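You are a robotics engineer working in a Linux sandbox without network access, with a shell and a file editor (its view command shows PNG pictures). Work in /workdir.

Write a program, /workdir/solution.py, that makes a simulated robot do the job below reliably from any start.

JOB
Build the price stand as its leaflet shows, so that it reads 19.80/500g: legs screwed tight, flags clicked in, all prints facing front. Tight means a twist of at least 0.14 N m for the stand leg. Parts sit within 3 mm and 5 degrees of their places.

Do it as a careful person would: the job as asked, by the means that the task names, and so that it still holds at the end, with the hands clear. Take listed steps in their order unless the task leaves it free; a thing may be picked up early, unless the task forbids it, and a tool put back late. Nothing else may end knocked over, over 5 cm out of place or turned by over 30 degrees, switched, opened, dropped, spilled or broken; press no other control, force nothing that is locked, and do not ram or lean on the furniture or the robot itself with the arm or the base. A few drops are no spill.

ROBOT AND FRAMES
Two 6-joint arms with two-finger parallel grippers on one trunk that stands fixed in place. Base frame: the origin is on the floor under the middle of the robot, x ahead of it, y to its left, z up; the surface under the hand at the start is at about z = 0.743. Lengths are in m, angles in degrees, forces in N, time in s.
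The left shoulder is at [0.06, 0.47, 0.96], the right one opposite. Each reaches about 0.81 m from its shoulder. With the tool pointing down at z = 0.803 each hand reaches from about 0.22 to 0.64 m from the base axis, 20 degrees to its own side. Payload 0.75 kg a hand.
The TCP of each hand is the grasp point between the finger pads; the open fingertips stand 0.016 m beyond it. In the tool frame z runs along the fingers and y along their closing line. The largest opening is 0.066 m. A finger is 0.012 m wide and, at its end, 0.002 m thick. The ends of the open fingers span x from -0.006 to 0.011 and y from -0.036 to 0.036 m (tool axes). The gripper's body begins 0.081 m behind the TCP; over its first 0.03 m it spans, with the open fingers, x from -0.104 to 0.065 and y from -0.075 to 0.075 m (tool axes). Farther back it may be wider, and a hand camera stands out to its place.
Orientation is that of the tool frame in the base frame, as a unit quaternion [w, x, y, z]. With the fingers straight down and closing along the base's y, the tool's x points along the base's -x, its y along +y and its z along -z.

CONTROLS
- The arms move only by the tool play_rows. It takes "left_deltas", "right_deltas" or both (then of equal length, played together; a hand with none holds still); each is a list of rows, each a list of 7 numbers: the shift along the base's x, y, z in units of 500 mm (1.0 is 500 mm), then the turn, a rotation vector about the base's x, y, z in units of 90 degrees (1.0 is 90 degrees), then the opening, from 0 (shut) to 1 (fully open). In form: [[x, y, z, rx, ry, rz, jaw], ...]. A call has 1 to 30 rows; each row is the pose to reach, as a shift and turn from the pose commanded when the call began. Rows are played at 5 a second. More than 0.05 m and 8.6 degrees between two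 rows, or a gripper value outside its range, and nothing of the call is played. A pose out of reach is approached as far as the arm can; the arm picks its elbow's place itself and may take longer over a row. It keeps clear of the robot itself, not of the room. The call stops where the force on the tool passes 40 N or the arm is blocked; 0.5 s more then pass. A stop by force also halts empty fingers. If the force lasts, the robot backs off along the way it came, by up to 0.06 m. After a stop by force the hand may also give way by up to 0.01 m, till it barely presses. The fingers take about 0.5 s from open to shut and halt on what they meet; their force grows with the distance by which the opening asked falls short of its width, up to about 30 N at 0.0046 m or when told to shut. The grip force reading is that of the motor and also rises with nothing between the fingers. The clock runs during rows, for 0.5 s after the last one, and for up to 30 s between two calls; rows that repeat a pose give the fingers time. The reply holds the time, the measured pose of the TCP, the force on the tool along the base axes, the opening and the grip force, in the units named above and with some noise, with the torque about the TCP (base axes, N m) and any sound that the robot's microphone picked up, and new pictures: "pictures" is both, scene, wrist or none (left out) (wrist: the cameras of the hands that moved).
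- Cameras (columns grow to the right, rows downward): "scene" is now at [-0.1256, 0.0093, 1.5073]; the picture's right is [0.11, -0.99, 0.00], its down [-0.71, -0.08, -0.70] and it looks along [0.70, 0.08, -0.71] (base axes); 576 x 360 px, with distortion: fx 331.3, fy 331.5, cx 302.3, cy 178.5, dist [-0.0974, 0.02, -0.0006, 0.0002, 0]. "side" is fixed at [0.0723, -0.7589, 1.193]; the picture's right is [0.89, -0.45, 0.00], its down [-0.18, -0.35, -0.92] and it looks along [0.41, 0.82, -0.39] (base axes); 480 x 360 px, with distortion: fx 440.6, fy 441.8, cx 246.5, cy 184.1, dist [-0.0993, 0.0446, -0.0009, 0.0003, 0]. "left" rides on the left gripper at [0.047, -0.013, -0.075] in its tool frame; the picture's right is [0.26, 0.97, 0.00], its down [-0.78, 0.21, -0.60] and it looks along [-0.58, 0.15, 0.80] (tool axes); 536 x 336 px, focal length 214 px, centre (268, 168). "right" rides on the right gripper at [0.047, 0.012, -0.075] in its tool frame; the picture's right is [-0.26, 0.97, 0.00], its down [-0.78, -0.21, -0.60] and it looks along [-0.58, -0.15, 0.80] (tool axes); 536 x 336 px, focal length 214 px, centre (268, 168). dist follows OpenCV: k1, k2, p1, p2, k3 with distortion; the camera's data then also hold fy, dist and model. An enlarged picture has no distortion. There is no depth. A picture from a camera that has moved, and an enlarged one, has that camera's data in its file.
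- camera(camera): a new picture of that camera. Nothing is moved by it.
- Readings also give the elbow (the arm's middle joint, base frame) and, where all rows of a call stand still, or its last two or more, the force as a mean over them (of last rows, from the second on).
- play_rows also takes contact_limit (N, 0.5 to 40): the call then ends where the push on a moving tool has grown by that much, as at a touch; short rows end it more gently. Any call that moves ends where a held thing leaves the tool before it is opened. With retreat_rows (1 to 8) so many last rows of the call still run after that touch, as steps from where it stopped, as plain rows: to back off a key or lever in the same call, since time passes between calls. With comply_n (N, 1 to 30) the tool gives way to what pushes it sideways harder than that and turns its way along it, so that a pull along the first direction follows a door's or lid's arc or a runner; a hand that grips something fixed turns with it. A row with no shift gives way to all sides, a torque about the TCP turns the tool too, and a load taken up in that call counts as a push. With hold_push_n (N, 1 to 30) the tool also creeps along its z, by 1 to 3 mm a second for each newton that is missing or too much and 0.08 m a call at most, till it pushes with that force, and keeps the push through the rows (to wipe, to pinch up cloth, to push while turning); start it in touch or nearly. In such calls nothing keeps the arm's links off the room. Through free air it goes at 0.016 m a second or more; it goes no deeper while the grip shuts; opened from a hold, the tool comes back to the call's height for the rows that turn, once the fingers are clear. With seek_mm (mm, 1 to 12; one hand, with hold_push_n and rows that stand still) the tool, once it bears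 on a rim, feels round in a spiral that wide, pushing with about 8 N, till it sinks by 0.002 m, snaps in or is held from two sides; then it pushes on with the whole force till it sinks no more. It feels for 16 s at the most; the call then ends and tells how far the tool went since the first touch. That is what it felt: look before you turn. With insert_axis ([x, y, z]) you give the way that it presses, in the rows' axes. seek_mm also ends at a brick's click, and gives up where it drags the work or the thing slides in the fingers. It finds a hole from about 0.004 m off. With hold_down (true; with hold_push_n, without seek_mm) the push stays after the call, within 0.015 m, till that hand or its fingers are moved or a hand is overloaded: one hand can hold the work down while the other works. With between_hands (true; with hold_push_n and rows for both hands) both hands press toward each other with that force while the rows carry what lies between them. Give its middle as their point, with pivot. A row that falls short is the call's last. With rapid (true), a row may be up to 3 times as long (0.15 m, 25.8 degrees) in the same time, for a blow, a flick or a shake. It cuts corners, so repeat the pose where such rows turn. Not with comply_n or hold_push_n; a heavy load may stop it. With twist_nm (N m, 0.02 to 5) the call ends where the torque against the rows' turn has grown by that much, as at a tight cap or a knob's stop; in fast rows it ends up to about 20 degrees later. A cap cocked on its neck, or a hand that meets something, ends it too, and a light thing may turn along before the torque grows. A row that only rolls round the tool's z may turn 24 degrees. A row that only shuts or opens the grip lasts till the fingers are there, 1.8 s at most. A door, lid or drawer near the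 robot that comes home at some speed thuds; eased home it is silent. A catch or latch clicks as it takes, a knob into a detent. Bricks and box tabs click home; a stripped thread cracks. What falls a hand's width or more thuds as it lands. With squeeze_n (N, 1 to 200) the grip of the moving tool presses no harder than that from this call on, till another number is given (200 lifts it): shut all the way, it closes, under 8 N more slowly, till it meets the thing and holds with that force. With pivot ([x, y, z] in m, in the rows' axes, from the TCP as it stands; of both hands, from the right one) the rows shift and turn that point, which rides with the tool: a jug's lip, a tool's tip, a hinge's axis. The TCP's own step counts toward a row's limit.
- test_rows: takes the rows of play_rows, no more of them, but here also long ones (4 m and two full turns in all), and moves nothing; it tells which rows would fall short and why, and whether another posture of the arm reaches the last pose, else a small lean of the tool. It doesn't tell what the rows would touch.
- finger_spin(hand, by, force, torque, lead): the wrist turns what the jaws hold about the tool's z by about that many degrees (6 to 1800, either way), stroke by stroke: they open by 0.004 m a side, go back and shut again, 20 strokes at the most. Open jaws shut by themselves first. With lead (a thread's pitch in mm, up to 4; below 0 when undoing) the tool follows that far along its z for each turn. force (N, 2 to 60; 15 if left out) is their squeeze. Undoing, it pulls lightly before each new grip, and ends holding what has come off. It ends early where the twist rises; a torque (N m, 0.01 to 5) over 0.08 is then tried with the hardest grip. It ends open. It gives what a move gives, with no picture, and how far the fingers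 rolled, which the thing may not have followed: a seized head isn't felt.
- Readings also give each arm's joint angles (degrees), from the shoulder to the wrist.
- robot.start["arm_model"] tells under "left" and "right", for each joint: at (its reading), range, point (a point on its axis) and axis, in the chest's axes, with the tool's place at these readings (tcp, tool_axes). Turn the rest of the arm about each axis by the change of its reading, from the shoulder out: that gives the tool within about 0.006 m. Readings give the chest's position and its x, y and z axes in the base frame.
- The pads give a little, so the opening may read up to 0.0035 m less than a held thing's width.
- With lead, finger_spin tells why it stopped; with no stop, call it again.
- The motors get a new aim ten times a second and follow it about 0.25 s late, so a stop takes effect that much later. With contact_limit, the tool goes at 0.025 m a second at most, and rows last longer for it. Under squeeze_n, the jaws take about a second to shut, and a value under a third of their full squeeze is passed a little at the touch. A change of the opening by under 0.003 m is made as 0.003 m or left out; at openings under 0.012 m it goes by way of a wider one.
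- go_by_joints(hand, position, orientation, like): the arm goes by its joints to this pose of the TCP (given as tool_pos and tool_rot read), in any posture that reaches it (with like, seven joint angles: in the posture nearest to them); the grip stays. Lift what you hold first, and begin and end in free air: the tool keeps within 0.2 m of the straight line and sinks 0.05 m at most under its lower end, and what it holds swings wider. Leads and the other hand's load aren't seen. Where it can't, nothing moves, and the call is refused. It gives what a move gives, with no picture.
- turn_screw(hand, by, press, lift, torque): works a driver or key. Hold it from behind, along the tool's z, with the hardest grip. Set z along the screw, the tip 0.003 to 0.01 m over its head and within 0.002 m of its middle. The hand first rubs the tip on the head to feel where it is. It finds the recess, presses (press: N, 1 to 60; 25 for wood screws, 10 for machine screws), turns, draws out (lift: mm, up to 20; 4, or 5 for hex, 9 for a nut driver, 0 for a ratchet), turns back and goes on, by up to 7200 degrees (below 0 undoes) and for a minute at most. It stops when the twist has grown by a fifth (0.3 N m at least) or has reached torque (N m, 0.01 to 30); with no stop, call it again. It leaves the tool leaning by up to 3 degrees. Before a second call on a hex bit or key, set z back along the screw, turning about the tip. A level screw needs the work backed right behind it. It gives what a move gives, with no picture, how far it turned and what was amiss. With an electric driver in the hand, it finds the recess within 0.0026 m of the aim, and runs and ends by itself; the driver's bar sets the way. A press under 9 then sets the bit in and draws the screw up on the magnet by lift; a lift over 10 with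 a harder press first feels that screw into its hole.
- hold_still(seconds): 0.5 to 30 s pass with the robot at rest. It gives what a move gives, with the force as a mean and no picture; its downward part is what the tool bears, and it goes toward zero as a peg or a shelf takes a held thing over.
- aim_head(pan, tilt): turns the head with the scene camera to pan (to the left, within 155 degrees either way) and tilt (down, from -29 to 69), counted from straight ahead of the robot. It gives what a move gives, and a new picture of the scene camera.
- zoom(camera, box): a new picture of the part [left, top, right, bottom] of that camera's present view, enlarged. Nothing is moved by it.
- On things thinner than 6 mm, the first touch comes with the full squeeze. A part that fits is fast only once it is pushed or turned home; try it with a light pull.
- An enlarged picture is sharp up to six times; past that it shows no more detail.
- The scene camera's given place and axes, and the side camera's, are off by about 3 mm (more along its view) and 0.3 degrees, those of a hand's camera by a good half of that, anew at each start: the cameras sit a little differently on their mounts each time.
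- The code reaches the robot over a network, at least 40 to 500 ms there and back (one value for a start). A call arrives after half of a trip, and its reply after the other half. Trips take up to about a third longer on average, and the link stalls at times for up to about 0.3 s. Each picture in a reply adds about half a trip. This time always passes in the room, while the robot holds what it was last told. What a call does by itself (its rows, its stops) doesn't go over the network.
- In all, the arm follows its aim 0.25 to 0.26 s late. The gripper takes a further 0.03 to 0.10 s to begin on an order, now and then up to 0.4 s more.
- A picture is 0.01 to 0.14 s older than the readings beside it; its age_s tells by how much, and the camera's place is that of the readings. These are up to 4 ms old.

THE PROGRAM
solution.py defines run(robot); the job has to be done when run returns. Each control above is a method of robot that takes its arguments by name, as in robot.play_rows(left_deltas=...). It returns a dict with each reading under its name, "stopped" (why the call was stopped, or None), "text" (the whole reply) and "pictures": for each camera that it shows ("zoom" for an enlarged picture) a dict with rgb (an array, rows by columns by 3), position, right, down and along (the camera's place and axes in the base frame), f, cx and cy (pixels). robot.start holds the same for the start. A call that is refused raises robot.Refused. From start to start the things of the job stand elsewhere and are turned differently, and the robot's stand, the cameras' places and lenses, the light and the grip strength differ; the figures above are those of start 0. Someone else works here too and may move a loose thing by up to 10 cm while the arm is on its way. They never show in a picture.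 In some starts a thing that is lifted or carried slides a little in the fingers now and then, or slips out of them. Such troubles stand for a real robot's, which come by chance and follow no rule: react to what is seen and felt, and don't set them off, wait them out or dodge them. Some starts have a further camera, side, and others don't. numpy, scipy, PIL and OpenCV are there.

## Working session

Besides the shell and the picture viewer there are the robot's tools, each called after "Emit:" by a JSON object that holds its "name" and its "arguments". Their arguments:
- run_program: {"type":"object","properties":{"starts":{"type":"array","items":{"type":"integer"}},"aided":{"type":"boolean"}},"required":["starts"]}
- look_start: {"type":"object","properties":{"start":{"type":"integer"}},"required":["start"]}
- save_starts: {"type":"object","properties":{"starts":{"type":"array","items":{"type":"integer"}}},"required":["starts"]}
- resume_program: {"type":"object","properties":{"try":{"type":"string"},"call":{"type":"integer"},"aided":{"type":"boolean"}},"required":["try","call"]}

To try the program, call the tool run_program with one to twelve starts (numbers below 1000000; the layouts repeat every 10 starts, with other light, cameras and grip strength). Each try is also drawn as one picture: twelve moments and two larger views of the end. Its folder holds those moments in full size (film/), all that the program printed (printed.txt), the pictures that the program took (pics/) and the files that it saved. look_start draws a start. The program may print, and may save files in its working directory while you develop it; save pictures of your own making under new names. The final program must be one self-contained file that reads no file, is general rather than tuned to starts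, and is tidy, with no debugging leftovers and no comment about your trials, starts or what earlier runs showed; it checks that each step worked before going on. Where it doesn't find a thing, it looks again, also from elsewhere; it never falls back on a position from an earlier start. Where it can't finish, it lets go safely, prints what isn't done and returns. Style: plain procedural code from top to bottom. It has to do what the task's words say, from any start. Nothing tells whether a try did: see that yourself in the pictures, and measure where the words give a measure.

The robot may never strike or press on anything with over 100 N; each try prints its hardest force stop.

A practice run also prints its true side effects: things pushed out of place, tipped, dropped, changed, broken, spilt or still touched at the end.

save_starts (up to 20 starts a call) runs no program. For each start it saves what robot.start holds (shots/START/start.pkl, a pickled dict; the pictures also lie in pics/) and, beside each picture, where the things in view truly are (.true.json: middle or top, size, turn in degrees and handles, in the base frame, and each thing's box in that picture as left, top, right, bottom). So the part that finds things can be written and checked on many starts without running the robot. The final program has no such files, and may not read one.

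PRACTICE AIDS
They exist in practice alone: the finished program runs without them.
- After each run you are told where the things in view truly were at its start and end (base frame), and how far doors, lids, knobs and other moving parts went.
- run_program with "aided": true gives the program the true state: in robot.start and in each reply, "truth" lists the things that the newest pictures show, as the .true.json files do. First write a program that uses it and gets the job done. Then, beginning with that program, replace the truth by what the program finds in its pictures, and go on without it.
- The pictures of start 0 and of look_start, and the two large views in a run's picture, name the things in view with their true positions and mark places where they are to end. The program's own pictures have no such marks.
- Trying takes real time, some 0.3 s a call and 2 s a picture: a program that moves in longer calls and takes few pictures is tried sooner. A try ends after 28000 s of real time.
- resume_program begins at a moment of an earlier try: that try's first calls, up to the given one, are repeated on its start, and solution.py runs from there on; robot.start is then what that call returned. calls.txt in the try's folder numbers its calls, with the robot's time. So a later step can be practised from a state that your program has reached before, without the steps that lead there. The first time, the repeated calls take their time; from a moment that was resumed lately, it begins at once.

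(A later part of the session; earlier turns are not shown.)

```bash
        f=orig(view,last); n=state['robot'].n
        names=[k for k in parts if known(k) and k in f and k!='board']
        cv2.imwrite('%s/%04d_%s.jpg'%(out,n,view['camera'].split()[0]),overlay(view,1.5,names or ['board'])[...,::-1],[cv2.IMWRITE_JPEG_QUALITY,88])
        log('  look',n,view['camera'].split()[0],' '.join('%s%s %.2f'%('*'*(k==last),k.replace(' ','_'),x) for k,x in f.items()))
        return f
    sol.track_all=track_all
def log(*a):
    with open('log.txt','a') as f: print(*a,file=f)
def fmt(x):
    if isinstance(x,np.ndarray) and x.shape==(4,4): return str(six(x).round(1))
    if isinstance(x,dict): return '{%s}'%' '.join('%s=%s'%(k,fmt(v)) for k,v in x.items() if k in('hand','tool','width','cost','final','target','kind','rest','mark'))
    if isinstance(x,(list,tuple)): return '[%s]'%' '.join(map(fmt,x[:4]))
    if isinstance(x,np.ndarray): return str(x.round(2)) if x.size<8 else '..'
    return '%.2f'%x if isinstance(x,float) else str(x)
DEPTH=[0]
def trace(*names):
    for fn in names:
        def wrap(*a,_f=getattr(sol,fn),_n=fn,**k):
            t=time.process_time(); log('#'*(DEPTH[0]+1),state['robot'].n,'t=%.0f'%state['reply']['clock'],_n,*[fmt(x) for x in a if not(isinstance(x,dict) and 'rgb' in x)]); DEPTH[0]+=1
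            try: r=_f(*a,**k)
            finally: DEPTH[0]-=1
            if _n not in('lose','adopt'): log('#'*(DEPTH[0]+1),state['robot'].n,_n,'->',fmt(r),'cpu %.0f'%(time.process_time()-t))
            return r
        setattr(sol,fn,wrap)
def hook_moves():
    sol.print=lambda *a: log('>>',state['robot'].n,*map(fmt,a))
    orig=sol.follow
    def follow(hand,postures,*a,**k):
        r=orig(hand,postures,*a,**k); T=links(hand,postures[-1])[6]; A=links(hand,arms[hand]['q'])[6]; n=arms[hand]['held']
        log('  move',state['robot'].n,hand,len(postures),'miss',between(T,A,T[:3,3])[:3].round(1),'open %.1f'%arms[hand]['opening'],(fmt(where(n))+' inhand '+fmt(nodes[n]['T'])) if n in parts else '',r or '')
        return r
    sol.follow=follow
def dump_parts():
    for n in parts:
        if n!='board': log('   part',n,nodes[n]['parent'],fmt(nodes[n]['T']),'LOST'*parts[n]['lost'],list(TILES)[ROWS[parts[n]['kind']][parts[n]['prints'][ROWS[parts[n]['kind']]].max(1).argmax()]] if n.startswith('tile') else '')
def progress(item,done):
    log('PROGRESS',item,done,state['reply']['clock']); dump_parts(); checkpoint(item)
def hooks():
    hook_views(); hook_moves(); trace('survey','lose','adopt','plan','grip','put','let_go','screw','click_flags','set_aside','clear_way','fit')
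    orig=sol.travel
    def travel(*a,**k):
        r=orig(*a,**k)
        if not r: log('  TRAVEL FAILED',*map(fmt,a))
        return r
    sol.travel=travel
def checkpoint(tag):
    st={k:v for k,v in state.items() if k not in('robot','progress')}; n=state['robot'].n
    pickle.dump((st,nodes,parts,arms,n),open('ck_%s.pkl'%tag.replace(' ',''),'wb')); log('CHECKPOINT',tag,n)
def restore(robot,f):
    st,no,pa,ar,n=pickle.load(open('/workdir/runs/'+f,'rb')); rec=Rec(robot); rec.n=n
    for a,b in ((state,st),(nodes,no),(parts,pa),(arms,ar)): a.clear(); a.update(b)
    state['robot']=rec; state['progress']=progress; return rec
def start_no():
    import os; return int(os.getcwd().split('start')[-1].split('_')[0])
'''
s=s.replace("s.log.append((name,kw,{k:v for k,v in r.items() if k!='pictures'})); return r","return r")
open(p,'w').write(s)
E
cat > tmp/d7.py <<'E'
from emu import *
import os; os.makedirs('/workdir/tmp/w',exist_ok=True); os.chdir('/workdir/tmp/w')
hook_views()
for s in [int(a) for a in sys.argv[1:]]:
    open('log.txt','w'); t0=time.time(); e=Emu(s); begin(e); state['lens']['scene']=e.start['pictures']['scene']; state['search']=False
    add_node('base','board',np.eye(4))
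    for h in HANDS: print('mount',bool(calibrate_mount(h)))
    e.goto(0); print(find_board(np.array([450.,0,750])))
    for x in (-90,90):
        for y in (-140,140): look('scene',round_about(np.array([x,y,0]),130))
    for k in range(len(e.D['shots'])):
        cam=e.goto(k); v=snap(cam,box_round(cam,WORK_AREA)); print(cam,{k:round(x,2) for k,x in sol.track_all(v).items()})
        for kinds in SEARCH_ORDER: find_in(v,kinds,np.array([(0,0,0),(0,200,0),(0,-200,0),(190,0,0)][k],float))
        print('missing',[k for k in COUNTS if missing(k)])
    tp=truth_parts(s); print(s,[(t,int(np.linalg.norm(middle(n)-tp[t][1][:3,3])),int(angle(inv(tp[t][1])@where(n))/DEG)) for t in TILES for n in [tile_named(t)] if n],'%.0fs'%(time.time()-t0))
    print(six(inv(where('base')))[:3]-truth_board(s),[nodes[h+' joints']['T']/DEG for h in HANDS])
    pickle.dump((dict(cov=state['cov'],lens=state['lens']),nodes,parts,arms),open('/workdir/data/found%d.pkl'%s,'wb'))
E
./build.sh; (./py tmp/d7.py 30 > tmp/o1.txt 2>&1 & sleep 1; ./py tmp/d7.py 35 > tmp/o2.txt 2>&1; wait); cat tmp/o1.txt tmp/o2.txt | sed 's/np.float64//g' | cut -c1-420
```

```text
mount True
mount True
Traceback (most recent call last):
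  File "/workdir/tmp/d7.py", line 8, in <module>
    e.goto(0); print(find_board(np.array([450.,0,750])))
                     ~~~~~~~~~~^^^^^^^^^^^^^^^^^^^^^^^^
  File "/workdir/sol.py", line 1736, in find_board
    fit = track(view, "board")
  File "/workdir/sol.py", line 823, in track
    if held(name):
       ~~~~^^^^^^
  File "/workdir/sol.py", line 436, in held
    return nodes[name]["parent"] in HANDS
           ~~~~~^^^^^^
KeyError: 'board'
mount True
mount True
Traceback (most recent call last):
  File "/workdir/tmp/d7.py", line 8, in <module>
    e.goto(0); print(find_board(np.array([450.,0,750])))
                     ~~~~~~~~~~^^^^^^^^^^^^^^^^^^^^^^^^
  File "/workdir/sol.py", line 1736, in find_board
    fit = track(view, "board")
  File "/workdir/sol.py", line 823, in track
    if held(name):
       ~~~~^^^^^^
  File "/workdir/sol.py", line 436, in held
    return nodes[name]["parent"] in HANDS
           ~~~~~^^^^^^
KeyError: 'board'
```

```bash
cd /workdir && ls && wc -l src/*.py && cat build.sh py
```

```text
__pycache__
ba.py
build.sh
data
dev.py
emu.py
ex.py
fing.py
fing2.py
fitgeo.py
fric.py
grip.py
kcal.py
kcal2.py
kin.py
mont.py
pics
py
rect.py
runs
shots
sol.py
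solution.py
src
start0
tmp
vis.py
   347 src/p1.py
   530 src/p2.py
   241 src/p3.py
   186 src/p4.py
   374 src/p5.py
   372 src/p6.py
   193 src/p7.py
  2243 total
#!/bin/bash
cd /workdir && cat src/p[0-9].py > sol.py
#!/bin/bash
export OMP_NUM_THREADS=1 OPENBLAS_NUM_THREADS=1 PYTHONPATH=/workdir:$PYTHONPATH; cd /workdir; ./build.sh; exec python3 "$@"
```

```bash
cd /workdir && cat src/p1.py src/p2.py
```

```text
"""Builds the price stand of the leaflet so that it reads 19.80/500g.

Lengths are in mm. Poses are 4 x 4 matrices in the frame of the work board: its origin is the
middle of the board's top, x points away from the robot, y to the left and z up.
"""
import cv2
import numpy as np
from scipy.optimize import linear_sum_assignment
from scipy.spatial.transform import Rotation

DEG = np.pi / 180
EX, EY, EZ = np.eye(3)
HANDS = ("left", "right")
OTHER = {"left": "right", "right": "left"}
SIDE = {"left": 1, "right": -1}
rng = np.random.default_rng(0)


# ---------------------------------------------------------------------------- poses

def unit(v):
    return v / np.maximum(np.linalg.norm(v, axis=-1, keepdims=True), 1e-12)


def rot(v):
    v = np.array(v, float)
    return Rotation.from_rotvec(v.reshape(-1, 3)).as_matrix().reshape(v.shape[:-1] + (3, 3))


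def rotvec(R):
    return Rotation.from_matrix(R.reshape(-1, 3, 3)).as_rotvec().reshape(R.shape[:-2] + (3,))


def pose(p=(0, 0, 0), R=np.eye(3)):
    p = np.asarray(p, float)
    T = np.zeros(np.broadcast_shapes(p.shape[:-1], R.shape[:-2]) + (4, 4))
    T[..., :3, :3], T[..., :3, 3], T[..., 3, 3] = R, p, 1
    return T


def turn(axis, angle):
    return pose(R=rot(np.multiply.outer(angle, axis)))


def up(height):
    return pose(np.multiply.outer(height, EZ))


def inv(T):
    R = np.swapaxes(T[..., :3, :3], -1, -2)
    return pose(-(R @ T[..., :3, 3:])[..., 0], R)


def apply(T, points):
    points = np.asarray(points, float)
    shift = T[..., :3, 3] if points.ndim == 1 else T[..., None, :3, 3]
    return points @ np.swapaxes(T[..., :3, :3], -1, -2) + shift


def twist(d, centre=np.zeros(3)):
    """The motion that turns by d[3:] about the centre and shifts by d[:3]."""
    d = np.asarray(d, float)
    return pose(centre + d[..., :3], rot(d[..., 3:])) @ pose(-centre)


def between(A, B, centre):
    """The shift of the centre and the turn that take pose A to pose B."""
    M = B @ inv(A)
    return np.concatenate([apply(M, centre) - centre, rotvec(M[..., :3, :3])], -1)


def adjoint(T):
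    R = T[:3, :3]
    return np.block([[R, np.cross(T[:3, 3], R.T).T], [np.zeros((3, 3)), R]])


def angle(R):
    return np.arccos(np.clip((np.trace(R[..., :3, :3], axis1=-2, axis2=-1) - 1) / 2, -1, 1))


# ---------------------------------------------------------------------------- shapes
# An edge sample is a row of point, tangent and the normals of the two faces that meet there.
# A box is (x0, x1, y0, y1, z0, z1). A lathe is (x, y, [(radius, z), ...]) from the bottom up.

def line(a, b, n1, n2):
    a, b = np.array(a, float), np.array(b, float)
    length = np.linalg.norm(b - a)
    count = max(1, round(length - 1.5))
    part = (0.75 + (np.arange(count) + 0.5) / count * (length - 1.5)) / length
    return np.c_[a + part[:, None] * (b - a), np.tile(np.r_[unit(b - a), n1, n2], (count, 1))]


def arc(centre, radius, start, end, n1, n2):
    """Each normal is given by its outward and its upward part."""
    count = max(2, int(radius * (end - start)))
    a = start + (np.arange(count) + 0.5) / count * (end - start)
    out = np.c_[np.cos(a), np.sin(a), 0 * a]
    return np.c_[centre + radius * out, np.cross(EZ, out),
                 n1[0] * out + n1[1] * EZ, n2[0] * out + n2[1] * EZ]


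def rim(x0, x1, y0, y1, z, radius=0, face=1, hole=False):
    r, top = radius, face * EZ
    edges = [line((x, y0 + r, z), (x, y1 - r, z), top, top if hole else s * EX)
             for x, s in ((x0, -1), (x1, 1))]
    edges += [line((x0 + r, y, z), (x1 - r, y, z), top, top if hole else s * EY)
              for y, s in ((y0, -1), (y1, 1))]
    corners = ((x1 - r, y1 - r), (x0 + r, y1 - r), (x0 + r, y0 + r), (x1 - r, y0 + r))
    if radius > 2:
        edges += [arc(c + (z,), r, k * np.pi / 2, (k + 1) * np.pi / 2, (0, face), (1, 0))
                  for k, c in enumerate(corners)]
    return np.vstack(edges)


def block(x0, x1, y0, y1, z0, z1, radius=0):
    edges = [rim(x0, x1, y0, y1, z1, radius), rim(x0, x1, y0, y1, z0, radius, -1)]
    if radius == 0:
        edges += [line((x, y, z0), (x, y, z1), s * EX, t * EY)
                  for x, s in ((x0, -1), (x1, 1)) for y, t in ((y0, -1), (y1, 1))]
    return np.vstack(edges)


def plate(outline, half):
    """The edges of both faces of an upright plate with this outline in y and z."""
    edges = []
    for a, b in zip(outline, np.roll(outline, -1, 0)):
        out = unit(np.array([0, b[1] - a[1], a[0] - b[0]]))
        edges += [line((s * half, *a), (s * half, *b), s * EX, out) for s in (-1, 1)]
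    return np.vstack(edges)


def make_shape(edges, boxes, lathes=(), colour=None):
    """Boxes hold the whole part, for collisions; cores lie inside it and hide its own edges."""
    edges, boxes = list(edges), [np.array(b, float) for b in boxes]
    cores = [b + np.tile([0.8, -0.8], 3) for b in boxes]
    for x, y, profile in lathes:
        profile = np.array(profile, float)
        steps = np.diff(np.r_[[(0, profile[0, 1])], profile, [(0, profile[-1, 1])]], axis=0)
        normals = unit(steps[:, ::-1] * (1, -1))
        for (r, z), n1, n2 in zip(profile, normals, normals[1:]):
            bend = n1[0] * n2[1] - n1[1] * n2[0]
            if bend < 0:
                n1 = n2 = (1, 0)
            if abs(bend) > 0.3:
                edges.append(arc((x, y, z), r, 0, 2 * np.pi, n1, n2))
        for (r0, z0), (r1, z1) in zip(profile, profile[1:]):
            if z1 > z0:
                r, c = max(r0, r1), 0.7 * min(r0, r1)
                boxes.append(np.array([x - r, x + r, y - r, y + r, z0, z1]))
                cores.append(np.array([x - c, x + c, y - c, y + c, z0, z1 - 0.5]))
    boxes = np.array(boxes)
    low, high = boxes[:, ::2].min(0), boxes[:, 1::2].max(0)
    corners = np.array([(x, y, z) for x in (low[0], high[0]) for y in (low[1], high[1])
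                        for z in (low[2], high[2])])
    return dict(edges=np.vstack(edges), boxes=boxes, cores=np.array(cores), lathes=lathes,
                colour=colour, corners=corners, centre=(low + high) / 2,
                radius=np.linalg.norm(high - low) / 2)


def limbs(lathes, eye):
    """The outlines of turned parts as they are seen from the eye."""
    edges = [np.zeros((0, 12))]
    for x, y, profile in lathes:
        bearing, distance = np.arctan2(eye[1] - y, eye[0] - x), np.hypot(eye[0] - x, eye[1] - y)
        for (r0, z0), (r1, z1) in zip(profile, profile[1:]):
            if r0 == r1 and distance > 2 * r0:
                for a in bearing + np.array([-1, 1]) * np.arccos(r0 / distance):
                    out = np.array([np.cos(a), np.sin(a), 0])
                    foot = (x, y, 0) + r0 * out
                    edges.append(line(foot + z0 * EZ, foot + z1 * EZ, unit(eye - foot), out))
    return np.vstack(edges)


MAT_TOP, TABLE_TOP = -8.0, -11.0
FOOT_TOP, STUD_TOP, STUD_Y = 12.0, 24.0, 80.0
LEG_SHOULDER, LEG_TOP = 50.0, 63.0
RAIL_TOP, POCKET_DEPTH, SLOT_DEPTH, PIN_LENGTH = 34.0, 14.2, 14.2, 12.0
POCKET_X, SLOT_X, HOLE_Y = -9.55, 10.35, 136.0
POCKETS = {"yuan": (102, 30), "one": (68, 30), "nine": (34, 30), "point": (7, 16),
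           "eight": (-20, 30), "zero": (-54, 30), "weight": (-95, 44)}
RACK_SLOTS = [(x, y) for x in range(-116, 117, 58) for y in (-225, 225)]


def board_shape():
    fixtures = [((-135, 136, y - 29, y + 29, 0, 11.8), 2) for y in (-225.4, 225.4)]
    fixtures += [((-140, -110, y - 15, y + 15, 0, 16), 4) for y in (-60, 60)]
    fixtures += [((129.5, 150.5, -105, 105, 0, 17.8), 3)]
    edges = [rim(-160, 160, -260, 260, 0, 12), rim(-170, 230, -290, 290, MAT_TOP, 16)]
    edges += [block(*box, radius) for box, radius in fixtures]
    edges += [rim(x - 6, x + 6, y - 16, y + 16, 11.8, hole=True) for x, y in RACK_SLOTS]
    slabs = [(-160, 160, -260, 260, -40, 0), (-170, 230, -290, 290, -40, MAT_TOP)]
    return make_shape(edges, slabs + [box for box, _ in fixtures])


def foot_shape():
    stud = [(4, FOOT_TOP), (4, STUD_TOP - 1), (3, STUD_TOP)]
    return make_shape([block(-42.5, 42.5, -110, 110, 0, 11.4, 15)],
                      [(-42.5, 42.5, -100, 100, 0, FOOT_TOP), (-33, 33, -110, 110, 0, FOOT_TOP)],
                      [(0, y, stud) for y in (-STUD_Y, STUD_Y)], "dark")


def leg_shape():
    profile = [(14, 0), (14, 16), (9, 20), (9, LEG_SHOULDER), (5, LEG_SHOULDER),
               (5, LEG_TOP - 2), (3.5, LEG_TOP)]
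    return make_shape([], [], [(0, 0, profile)], "steel")


def rail_shape():
    box = (-19, 19, -150, 150, 0, RAIL_TOP)
    edges = [block(*box, 2), rim(SLOT_X - 2.75, SLOT_X + 2.75, -95.7, 95.7, RAIL_TOP, hole=True)]
    edges += [rim(POCKET_X - 5.35, POCKET_X + 5.35, y - w / 2 - 0.4, y + w / 2 + 0.4, RAIL_TOP,
                  hole=True) for y, w in POCKETS.values()]
    edges += [arc((0, y, RAIL_TOP), 4.76, 0, 2 * np.pi, (0, 1), (0, 1)) for y in (-HOLE_Y, HOLE_Y)]
    return make_shape(edges, [box], colour="dark")


def box_shape(box, colour):
    return make_shape([block(*box)], [box], colour=colour)


def flag_shape(radii, colour):
    a = np.arange(len(radii)) * 2 * np.pi / len(radii)
    outline = np.c_[np.cos(a), np.sin(a)] * np.array(radii)[:, None] + (0, 112)
    r = max(radii)
    head = [(-2.5, 2.5, -r * w, r * w, 112 - r * h, 112 + r * h)
            for w, h in ((1, 0.45), (0.8, 0.8), (0.45, 1))]
    stem = [(3.5, -PIN_LENGTH), (4.5, 1.5 - PIN_LENGTH), (4.5, 0), (7, 0), (7, 42), (3, 46),
            (3, 112 - r)]
    shape = make_shape([plate(outline, 2.5)], head, [(0, 0, stem)], colour)
    shape["cores"][:3] = (-1.7, 1.7, -15, 15, 97, 127)
    return shape


SHAPES = {
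    "board": board_shape(), "foot": foot_shape(), "leg": leg_shape(), "rail": rail_shape(),
    "card": box_shape((-2.5, 2.5, -95, 95, 0, 125), "red"),
    "star": flag_shape([31, 23] * 12, "orange"), "round": flag_shape([28] * 40, "green"),
    **{f"tile{w}": box_shape((-5, 5, -w / 2, w / 2, -28, 28), "yellow") for w in (16, 30, 44)},
}
# The table, and room kept free for whatever stands behind and beside the mat.
SURROUNDINGS = np.array([(-215, 600, -900, 900, -80, TABLE_TOP), (250, 600, -900, 900, -40, 330),
                         (-150, 600, -900, -345, -40, 90), (-150, 600, 345, 900, -40, 60),
                         (-150, 150, -900, -322, -40, 7), (-165, 55, 320, 900, -40, 9)], float)


# ---------------------------------------------------------------------------- the arms

CHAIN = (((0, 0, 0), EZ), ((0, 0, 0), EY), ((59.55, 0, 300), EY), ((0, 0, 300), EZ),
         ((0, 0, 0), EY), ((0, 0, 0), EZ))
HAND_LENGTH, FULL_OPENING = 199.7, 66.0
FINGERTIP = np.array([2.25, 0, 16])
JOINT_RANGE = np.radians([(-170, 170), (-100, 66), (14, 170), (-150, 150), (10, 121), (-170, 170)])


def shoulder(hand):
    return np.array([60, 470 * SIDE[hand], 960.0])


def joint_signs(hand):
    return np.array([-SIDE[hand], 1, 1, -SIDE[hand], 1, -SIDE[hand]])


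def links(hand, q):
    """The frames of the six links and of the tool, in the robot's base frame."""
    q = q * joint_signs(hand)
    frames = [pose(shoulder(hand))]
    for j, (shift, axis) in enumerate(CHAIN):
        frames.append(frames[-1] @ pose(shift, rot(np.multiply.outer(q[..., j], axis))))
    return frames[1:] + [frames[-1] @ up(HAND_LENGTH)]


def jacobian(hand, frames):
    axes = np.array([T[:3, :3] @ axis for T, (_, axis) in zip(frames, CHAIN)])
    axes *= joint_signs(hand)[:, None]
    return np.c_[np.cross([T[:3, 3] for T in frames[:6]], axes), axes].T


def joints_for(hand, T):
    """The joint angles for tool poses in the base frame; nan where the wrist is out of reach."""
    wrist = T[..., :3, 3] - HAND_LENGTH * T[..., :3, 2] - shoulder(hand)
    out, height = np.hypot(wrist[..., 0], wrist[..., 1]), wrist[..., 2]
    upper, crank = np.hypot(59.55, 300), np.arctan2(59.55, 300)
    cosine = (out ** 2 + height ** 2 - upper ** 2 - 300 ** 2) / (600 * upper)
    bend = np.arccos(np.clip(cosine, -1, 1))
    waist = np.arctan2(wrist[..., 1], wrist[..., 0])
    lift = np.arctan2(out, height) - np.arctan2(300 * np.sin(bend), upper + 300 * np.cos(bend))
    M = inv(turn(EZ, waist) @ turn(EY, lift + bend)) @ T
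    q = np.stack([waist, lift - crank, bend + crank, np.arctan2(M[..., 1, 2], M[..., 0, 2]),
                  np.arccos(np.clip(M[..., 2, 2], -1, 1)),
                  np.arctan2(M[..., 2, 1], -M[..., 2, 0])], -1)
    return np.where(np.abs(cosine)[..., None] < 1, q * joint_signs(hand), np.nan)


def joint_room(q):
    """How far the joints stay inside their working range; negative if they do not."""
    room = np.minimum(q - JOINT_RANGE[:, 0], JOINT_RANGE[:, 1] - q).min(-1)
    return np.nan_to_num(room, nan=-1)


def joint_torques(hand, frames, forces):
    """The torques (N m) from forces, each given as the last joint before it, point and force."""
    J = jacobian(hand, frames)
    return sum((np.arange(6) <= last) * (np.r_[force, np.cross(point, force)] @ J)
               for last, point, force in forces) / 1000


def weight_torques(hand, frames):
    top, elbow, wrist = (T[:3, 3] for T in frames[1:4])
    return joint_torques(hand, frames, [(1, (top + elbow) / 2, -7.84 * EZ),
                                        (2, (elbow + wrist) / 2, -7.35 * EZ),
                                        (5, apply(frames[5], (-8, 0, 85)), -7.35 * EZ)])


def finger_balls():
    """Balls (x, y, z, radius) that fill one finger; y counts outward from its grip."""
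    levels = (16.3, 0, -31, -47, -75)
    spans = ((-2.5, -8.3, -19.2, -28, -20), (7, 10.7, 17, 26, 20),
             (0.5, 2, 5.3, 6.3, 7.5), (3, 11, 24, 27, 27))
    balls = []
    for z in (14.9, 11.7, 7.5, 2.5, -4, -11, -19, -28, -38, -50, -64):
        x0, x1, y0, y1 = (np.interp(-z, np.negative(levels), span) for span in spans)
        r = (y1 - y0) / 2
        for x in np.linspace(x0 + r, x1 - r, int((x1 - x0) / (2.2 * r)) + 1):
            balls.append((x, y0 + r, z, r))
    return np.array(balls)


FINGER_BALLS = finger_balls()
PALM_BALLS = np.array([(x, y, -85.5, 15) for x in (-8, 5) for y in np.linspace(-63, 63, 8)]
                      + [(-28, 0, -92, 16), (-15, 0, -115, 32), (-53, 0, -125, 20),
                         (-76, 0, -117, 31), (-100, 0, -117, 31), (0, 0, -150, 37),
                         (0, 0, -195, 42)], float)


def hand_balls(hand, opening):
    finger = FINGER_BALLS + (0, opening / 2, 0, 0)
    camera = [(52, -12 * SIDE[hand], -81, 19), (30, -6 * SIDE[hand], -86, 12)]
    return np.vstack([finger, finger * (1, -1, 1, 1), PALM_BALLS, camera])


def arm_balls(frames, balls):
    """The middles and radii of the balls on the tool and of those along the arm."""
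    top, elbow, wrist = (T[..., None, :3, 3] for T in frames[1:4])
    along = np.linspace(0, 1, 7)[:-1, None]
    middles = [apply(frames[6], balls[:, :3]), elbow + along * (wrist - elbow),
               top + along * (elbow - top)]
    return np.concatenate(middles, -2), np.r_[balls[:, 3], [48] * 6, [55] * 6]


# ---------------------------------------------------------------------------- what is known
# One Kalman filter holds all uncertain poses as a tree: the robot's base, the errors of its
< truncated lines 352-574 >
...vstack([middles for middles, _ in both]), np.hstack([radii for _, radii in both])


def hidden(points, eye, boxes, balls=None, grow=0.0):
    """Tells for each point whether a box or a ball lies between it and the eye."""
    rays = eye - points
    length = np.linalg.norm(rays, axis=1)
    rays /= length[:, None]
    out = np.zeros(len(points), bool)

    def passes(middles, radii):
        along = rays @ middles.T - (rays * points).sum(1)[:, None]
        reach = np.clip(along, 0, length[:, None])
        square = (middles ** 2).sum(1) - 2 * points @ middles.T + (points ** 2).sum(1)[:, None]
        return square - reach * (2 * along - reach) < radii ** 2

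    if boxes:
        poses, halves = np.array([T for T, _ in boxes]), np.array([h for _, h in boxes]) + grow
        i, j = np.nonzero(passes(inv(poses)[:, :3, 3], np.linalg.norm(halves, axis=1)))
        start = np.einsum("nij,nj->ni", poses[j, :3, :3], points[i]) + poses[j, :3, 3]
        way = np.einsum("nij,nj->ni", poses[j, :3, :3], rays[i]) + 1e-12
        mid, span = -start / way, halves[j] / np.abs(way)
        enter, leave = (mid - span).max(1), (mid + span).min(1)
        out[i[np.maximum(enter, 0.3) < np.minimum(leave, length[i])]] = True
    if balls is not None:
        middles, radii = balls
        away = np.linalg.norm(middles - eye, axis=1) > radii + 15
        out |= passes(middles[away], 1.1 * radii[away] + 1.2).any(1)
    return out


# ---------------------------------------------------------------------------- pictures

def project(view, points):
    """Pixel places and depths of points in a view without distortion."""
    c = apply(inv(view["T"]), points)
    depth = np.maximum(c[..., 2:], 1)
    return view["f"] * c[..., :2] / depth + (view["cx"] - 0.5, view["cy"] - 0.5), depth[..., 0]


def pixels_per_mm(view, point):
    return view["f"] / np.linalg.norm(view["T"][:3, 3] - point, axis=-1)


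def in_frame(view, pixels, border=4):
    size = np.array(view["rgb"].shape[1::-1])
    return ((pixels > border) & (pixels < size - 1 - border)).all(-1)


def lens_pixels(camera, points):
    """Where points lie in the camera's own whole picture."""
    lens = state["lens"][camera]
    c = apply(inv(where(camera)), points)
    xy = np.clip(c[:, :2] / np.maximum(c[:, 2:], 1), -1.5, 1.5)
    k1, k2 = lens.get("dist", (0, 0))[:2]
    r2 = (xy ** 2).sum(1, keepdims=True)
    return lens["f"] * xy * (1 + k1 * r2 + k2 * r2 ** 2) + (lens["cx"], lens["cy"])


def snap(camera, box):
    reply = state["robot"].zoom(camera=camera.split()[0], box=[int(b) for b in box])
    return make_view(camera, reply["pictures"]["zoom"])


def make_view(camera, picture):
    view = {key: picture[key] for key in ("rgb", "f", "cx", "cy")}
    tones = cv2.GaussianBlur(np.sqrt(view["rgb"].astype(np.float32) + 4), (0, 0), 0.7)
    view.update(camera=camera, T=where(camera), tones=tones, balls=robot_balls(), fields={})
    return view


def box_round(camera, points, most=6.0, border=6):
    """The part of a camera's picture that holds the points, enlarged at most so many times."""
    size = np.array(state["lens"][camera]["rgb"].shape[1::-1])
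    pixels = np.clip(lens_pixels(camera, points), 0, size)
    low, high = pixels.min(0) - border, pixels.max(0) + border
    half = size / 2 * np.clip(((high - low) / size).max(), 1 / most, 1)
    centre = np.clip((low + high) / 2, half, size - half)
    return np.round(np.r_[centre - half, centre + half])


def sample(image, pixels, border=cv2.BORDER_REPLICATE):
    flat = pixels.reshape(-1, 2).astype(np.float32)
    rows = np.pad(flat, ((0, 256 - len(flat) % 256), (0, 0))).reshape(-1, 256, 2)
    values = cv2.remap(image, rows, None, cv2.INTER_LINEAR, borderMode=border)
    return values.reshape((-1,) + image.shape[2:])[:len(flat)].reshape(pixels.shape[:-1] + image.shape[2:])


def edge_field(view, blur):
    """How strongly and in which direction each pixel lies on an edge, spread by a blur."""
    fields = view["fields"]
    if not fields:
        smooth = cv2.GaussianBlur(view["tones"], (0, 0), 0.6)
        gx, gy = (cv2.Sobel(smooth, cv2.CV_32F, *d) / 8 for d in ((1, 0), (0, 1)))
        xx, yy, xy = (gx * gx).sum(2), (gy * gy).sum(2), (gx * gy).sum(2)
        power, bearing = xx + yy, np.arctan2(2 * xy, xx - yy) / 2
        pixels = np.indices(power.shape, np.float32)[::-1].transpose(1, 2, 0)
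        across = np.dstack([np.cos(bearing), np.sin(bearing)])
        crest = power >= np.maximum(sample(power, pixels + across), sample(power, pixels - across))
        fields[0] = np.dstack([xx - yy, 2 * xy]) * (crest / (power + 0.15 ** 2))[..., None]
    if blur not in fields:
        field = 2.5 * blur * cv2.GaussianBlur(fields[0], (0, 0), blur)
        fields[blur] = field / np.maximum(np.hypot(field[..., :1], field[..., 1:]), 1)
    return fields[blur]


def edge_agreement(view, pixels, tangents, blur):
    field = sample(edge_field(view, blur), pixels, cv2.BORDER_CONSTANT)
    tx, ty = tangents[..., 0], tangents[..., 1]
    return field[..., 0] * (ty * ty - tx * tx) - field[..., 1] * 2 * tx * ty


def seen_edges(view, shape, T, boxes, most=320, balls=True):
    """The edge samples of a shape at pose T that the view shows, in the board's frame."""
    eye = apply(inv(T), view["T"][:3, 3])
    edges = np.vstack([shape["edges"], limbs(shape["lathes"], eye)])
    toward = unit(eye - edges[:, :3])
    facing = np.einsum("nij,nj->ni", edges[:, 6:].reshape(-1, 2, 3), toward)
    edges = edges[(facing.max(1) > 0.08) & (np.abs((toward * edges[:, 3:6]).sum(1)) < 0.95)]
    edges = np.c_[apply(T, edges[:, :3]),
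                  (edges[:, 3:].reshape(-1, 3) @ T[:3, :3].T).reshape(-1, 9)]
    pixels, depth = project(view, edges[:, :3])
    keep = in_frame(view, pixels) & (depth > 15)
    edges, pixels = edges[keep], pixels[keep]
    if len(edges) > 1:
        run = np.cumsum(np.minimum(np.linalg.norm(np.diff(pixels, axis=0), axis=1), 6))
        edges = edges[np.unique(run // max(2.5, run[-1] / most / 1.5), return_index=True)[1]]
    eye = view["T"][:3, 3]
    edges = edges[~hidden(edges[:, :3], eye, placed_boxes(T, shape["cores"]))]
    return edges[~hidden(edges[:, :3], eye, boxes, view["balls"] if balls else None, 0.2)]


def edge_lines(view, edges, centre):
    """Pixels and outward normals of edge samples, and how the pixels move with a twist."""
    points, R = edges[:, :3], view["T"][:3, :3]
    pixels, depth = project(view, points)
    slope = (pixels + 0.5 - (view["cx"], view["cy"])) / view["f"]
    G = (R.T[:2] - slope[:, :, None] * R[:, 2]) * (view["f"] / depth)[:, None, None]
    tangents = unit(np.einsum("nij,nj->ni", G, edges[:, 3:6]))
    normals = tangents[:, ::-1] * (1, -1)
    outward = np.einsum("ni,nij,nj->n", normals, G, edges[:, 6:9] + edges[:, 9:])
    normals *= np.where(outward < 0, -1, 1)[:, None]
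    return pixels, normals, np.concatenate([G, np.cross((points - centre)[:, None], G)], 2)


def nearest_edges(view, pixels, normals, spread):
    """How far along each normal the likeliest edge lies, and its strength."""
    steps = np.arange(-int(2 * spread) - 3, int(2 * spread) + 4)
    across = pixels[:, None] + steps[:, None] * normals[:, None]
    along = (normals[:, ::-1] * (1, -1))[:, None]
    tones = sum(sample(view["tones"], across + k * along) for k in (-1.5, 0, 1.5)) / 3
    slope = np.linalg.norm(tones[:, 2:] - tones[:, :-2], axis=2) / 2
    a, b, c = slope[:, :-2], slope[:, 1:-1], slope[:, 2:]
    steps = steps[2:-2]
    score = ((b >= a) & (b > c) & (b > 0.06)) * np.sqrt(np.minimum(b, 1))
    score = score * np.exp(-0.5 * (steps / spread) ** 2)
    best = (np.arange(len(pixels)), score.argmax(1))
    a, b, c = a[best], b[best], c[best]
    shift = steps[best[1]] + 0.5 * (a - c) / np.minimum(a - 2 * b + c, -1e-6)
    return np.where(score[best] > 0, shift, 9), np.where(score[best] > 0, b, 0)


def search(score, mean, cov, rounds=6, count=500):
    """Narrows a cloud of guesses down to the best; score also gets the cloud's covariance."""
    weights = np.linspace(1, 0.1, 20) ** 2
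    for k in range(rounds):
        values, axes = np.linalg.eigh(cov)
        noise = rng.standard_normal((count * (3 if k == 0 else 1), len(mean)))
        guesses = mean + (noise * np.sqrt(np.maximum(values, 0))) @ axes.T
        best = guesses[np.argsort(-score(guesses, cov))[:20]]
        mean, cov = weights @ best / weights.sum(), np.cov(best.T) + 0.1 * cov
    return mean


def pixel_spread(J, cov):
    return np.sqrt(np.median(np.einsum("nij,jk,nik->n", J, cov, J)))


def fit_edges(views, shape, T, centre, prior, boxes, balls=True):
    """Moves a shape from pose T onto its edges in the views, within a prior about the centre."""
    def edges_at(d):
        found = [(v, seen_edges(v, shape, twist(d, centre) @ T, boxes, balls=balls)) for v in views]
        return [(v, edges) for v, edges in found if len(edges) >= 8]

    def lines_at(d):
        M = twist(d, centre) @ inv(twist(listed, centre))
        return [(v, *edge_lines(v, np.c_[apply(M, e[:, :3]), e[:, 3:]], centre + d[:3]))
                for v, e in shown]

    def score(guesses, cov):
        total = 0
        for view, pixels, normals, J in lines:
            k = slice(None, None, 1 + len(pixels) * len(lines) // 260)
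            blur = float(np.clip(2 ** round(np.log2(pixel_spread(J, cov) / 6 + 0.01)), 1, 8))
            moved = pixels[k] + (J[k] @ (guesses - d).T).transpose(2, 0, 1)
            total = total + edge_agreement(view, moved, normals[k, ::-1] * (1, -1), blur).mean(1)
        return total / len(lines) - 0.002 * (guesses @ stiffness * guesses).sum(1)

    d = listed = np.zeros(6)
    stiffness = np.linalg.inv(prior + np.diag((1e-3 * LOOSE) ** 2))
    shown = edges_at(d)
    if sum(len(edges) for _, edges in shown) < 20:
        return None
    lines = lines_at(d)
    spread = max(pixel_spread(J, prior) for *_, J in lines)
    for share in (1, 0.3):
        if spread * share > 2.5:
            d = listed = search(score, d, prior * share ** 2)
            shown = edges_at(d)
            if not shown:
                return None
            lines = lines_at(d)
    for reach in (3, 2, 1.5, 1.2, 1.2)[0 if spread > 1.5 else 2:]:
        rows, shifts, strengths = [], [], []
        for view, pixels, normals, J in lines_at(d):
            shift, strength = nearest_edges(view, pixels, normals, reach)
            rows.append(np.c_[np.einsum("ni,nij->nj", normals, J), np.ones(len(J))])
            shifts.append(shift)
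            strengths.append(strength)
        J, shift, strength = np.vstack(rows), np.hstack(shifts), np.hstack(strengths)
        trust = np.minimum(strength / 0.4, 1) * min(2.0, 120 * len(rows) / len(J))
        step = np.zeros(7)
        for _ in range(3):
            weights = trust / (1 + ((shift - J @ step) / (0.6 * reach)) ** 2)
            H, g = (J.T * weights) @ J, (J.T * weights) @ shift
            H[6, 6] += 1 / 0.35 ** 2
            info, pull = H[:6, :6] - np.outer(H[6, :6], H[6, :6]) / H[6, 6], g[:6] - H[6, :6] * g[6] / H[6, 6]
            step[:6] = np.linalg.solve(info + stiffness, pull - stiffness @ d)
            step[6] = (g[6] - H[6, :6] @ step[:6]) / H[6, 6]
        d = d + step[:6]
    close = (np.abs(shift - J @ step) < 1.2) & (strength > 0)
    K = J[:, :3]
    few = np.eye(3) * (K ** 2).sum() * (0.01 + 3 / len(K))
    weakest = np.linalg.eigvals(np.linalg.solve(K.T @ K + few, K[close].T @ K[close] + few)).real.min()
    fine = max(0.08, 0.2 / pixels_per_mm(views[0], centre))
    floor = np.diag(np.repeat([fine, 1.25 * fine / min(shape["radius"], 150)], 3) ** 2)
    soften = np.linalg.inv(np.eye(6) + info @ floor)
    return dict(T=twist(d, centre) @ T, info=soften @ info, pull=soften @ (pull - info @ step[:6]),
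                support=min(close.mean(), weakest + 0.1), count=len(close), surprise=d @ stiffness @ d)


def track(view, name):
    """Fits a part to a view, more freely if it seems to have shifted. None if it hardly shows."""
    camera, shape, boxes = view["camera"], shape_of(name), screens(name)
    view["T"], T, centre = where(camera), where(name), middle(name)
    prior = doubt(name, camera, centre)
    fit = fit_edges([view], shape, T, centre, prior, boxes)
    if fit is None:
        return None
    if held(name):
        grip = where(nodes[name]["parent"]) @ pose(FINGERTIP - 4 * EZ)
        shifts = [(LOOSE * (2, 1, 2, 2, 3, 2), grip), (LOOSE * (5, 1, 5, 3, 12, 3), grip)]
    else:
        shifts = [(LOOSE * (3, 3, 0.3, 0.3, 0.3, 3), pose(centre))] * (name != "board")
        shifts += [(LOOSE * (2, 2, 2, 5, 5, 5), pose(centre))] * (shape["radius"] < 120)
    for spread, axes in shifts:
        if fit["support"] < 0.75 or fit["surprise"] > 20:
            M = adjoint(pose(-centre) @ axes) * spread
            again = fit_edges([view], shape, T, centre, prior + M @ M.T, boxes)
            if again and again["support"] > 0.72 and again["surprise"] < 20 and (
                    again["support"] > fit["support"] + 0.15 or fit["surprise"] > 20):
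                loosen(name, spread, axes)
                fit = again
                break
    if fit["support"] > 0.55 and fit["surprise"] < 30:
        if fit["support"] > 0.7:
            read_tile(view, name, fit["T"])
        absorb(name, camera, centre, inv(view["T"]) @ fit["T"], fit["info"], fit["pull"])
        view["T"] = where(camera)
    return fit


def track_all(view, last=None):
    """Fits the board and all parts that a view shows, from the largest to the one of interest."""
    fits = {}
    for name in sorted(filter(known, parts), key=lambda n: (n == last, -shape_of(n)["radius"])):
        pixels, depth = project(view, corners(name))
        size = view["rgb"].shape[1::-1]
        if depth.max() > 20 and (pixels.max(0) > 0).all() and (pixels.min(0) < size).all():
            fits[name] = track(view, name)
    return {name: fit["support"] for name, fit in fits.items() if fit}


def finger_shape(opening):
    outline = (((7.26, 4.31, 16.82), (15.53, 21.38, -23.51)),
               ((-2.27, 0.61, 15.77), (-19.16, 5.3, -31)),
               ((6.99, 0.51, 16.36), (-2.49, 0.48, 15.89)))
    edges = [line(*((np.array(ends) + (0, opening / 2, 0)) * (1, s, 1)), -EZ, out * (1, s, 1))
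             for s in (-1, 1) for ends, out in zip(outline, (EY, -EY, 2 * EZ))]
    return make_shape(edges, [(0, 2, 0, 2, -100, -98)])


def calibrate_mount(hand):
    """Finds how the hand's camera sits, from the outlines of the open fingers."""
    camera, shape = hand + " camera", finger_shape(arms[hand]["opening"])
    for _ in range(2):
        points = apply(where(hand), shape["edges"][:, :3])
        view = snap(camera, box_round(camera, points))
        T = where(hand)
        fit = fit_edges([view], shape, T, T[:3, 3], doubt(hand, camera, T[:3, 3]), [], False)
        if fit and fit["support"] > 0.6:
            absorb(hand, camera, T[:3, 3], inv(view["T"]) @ fit["T"], fit["info"], fit["pull"])
            return fit
    return None
```

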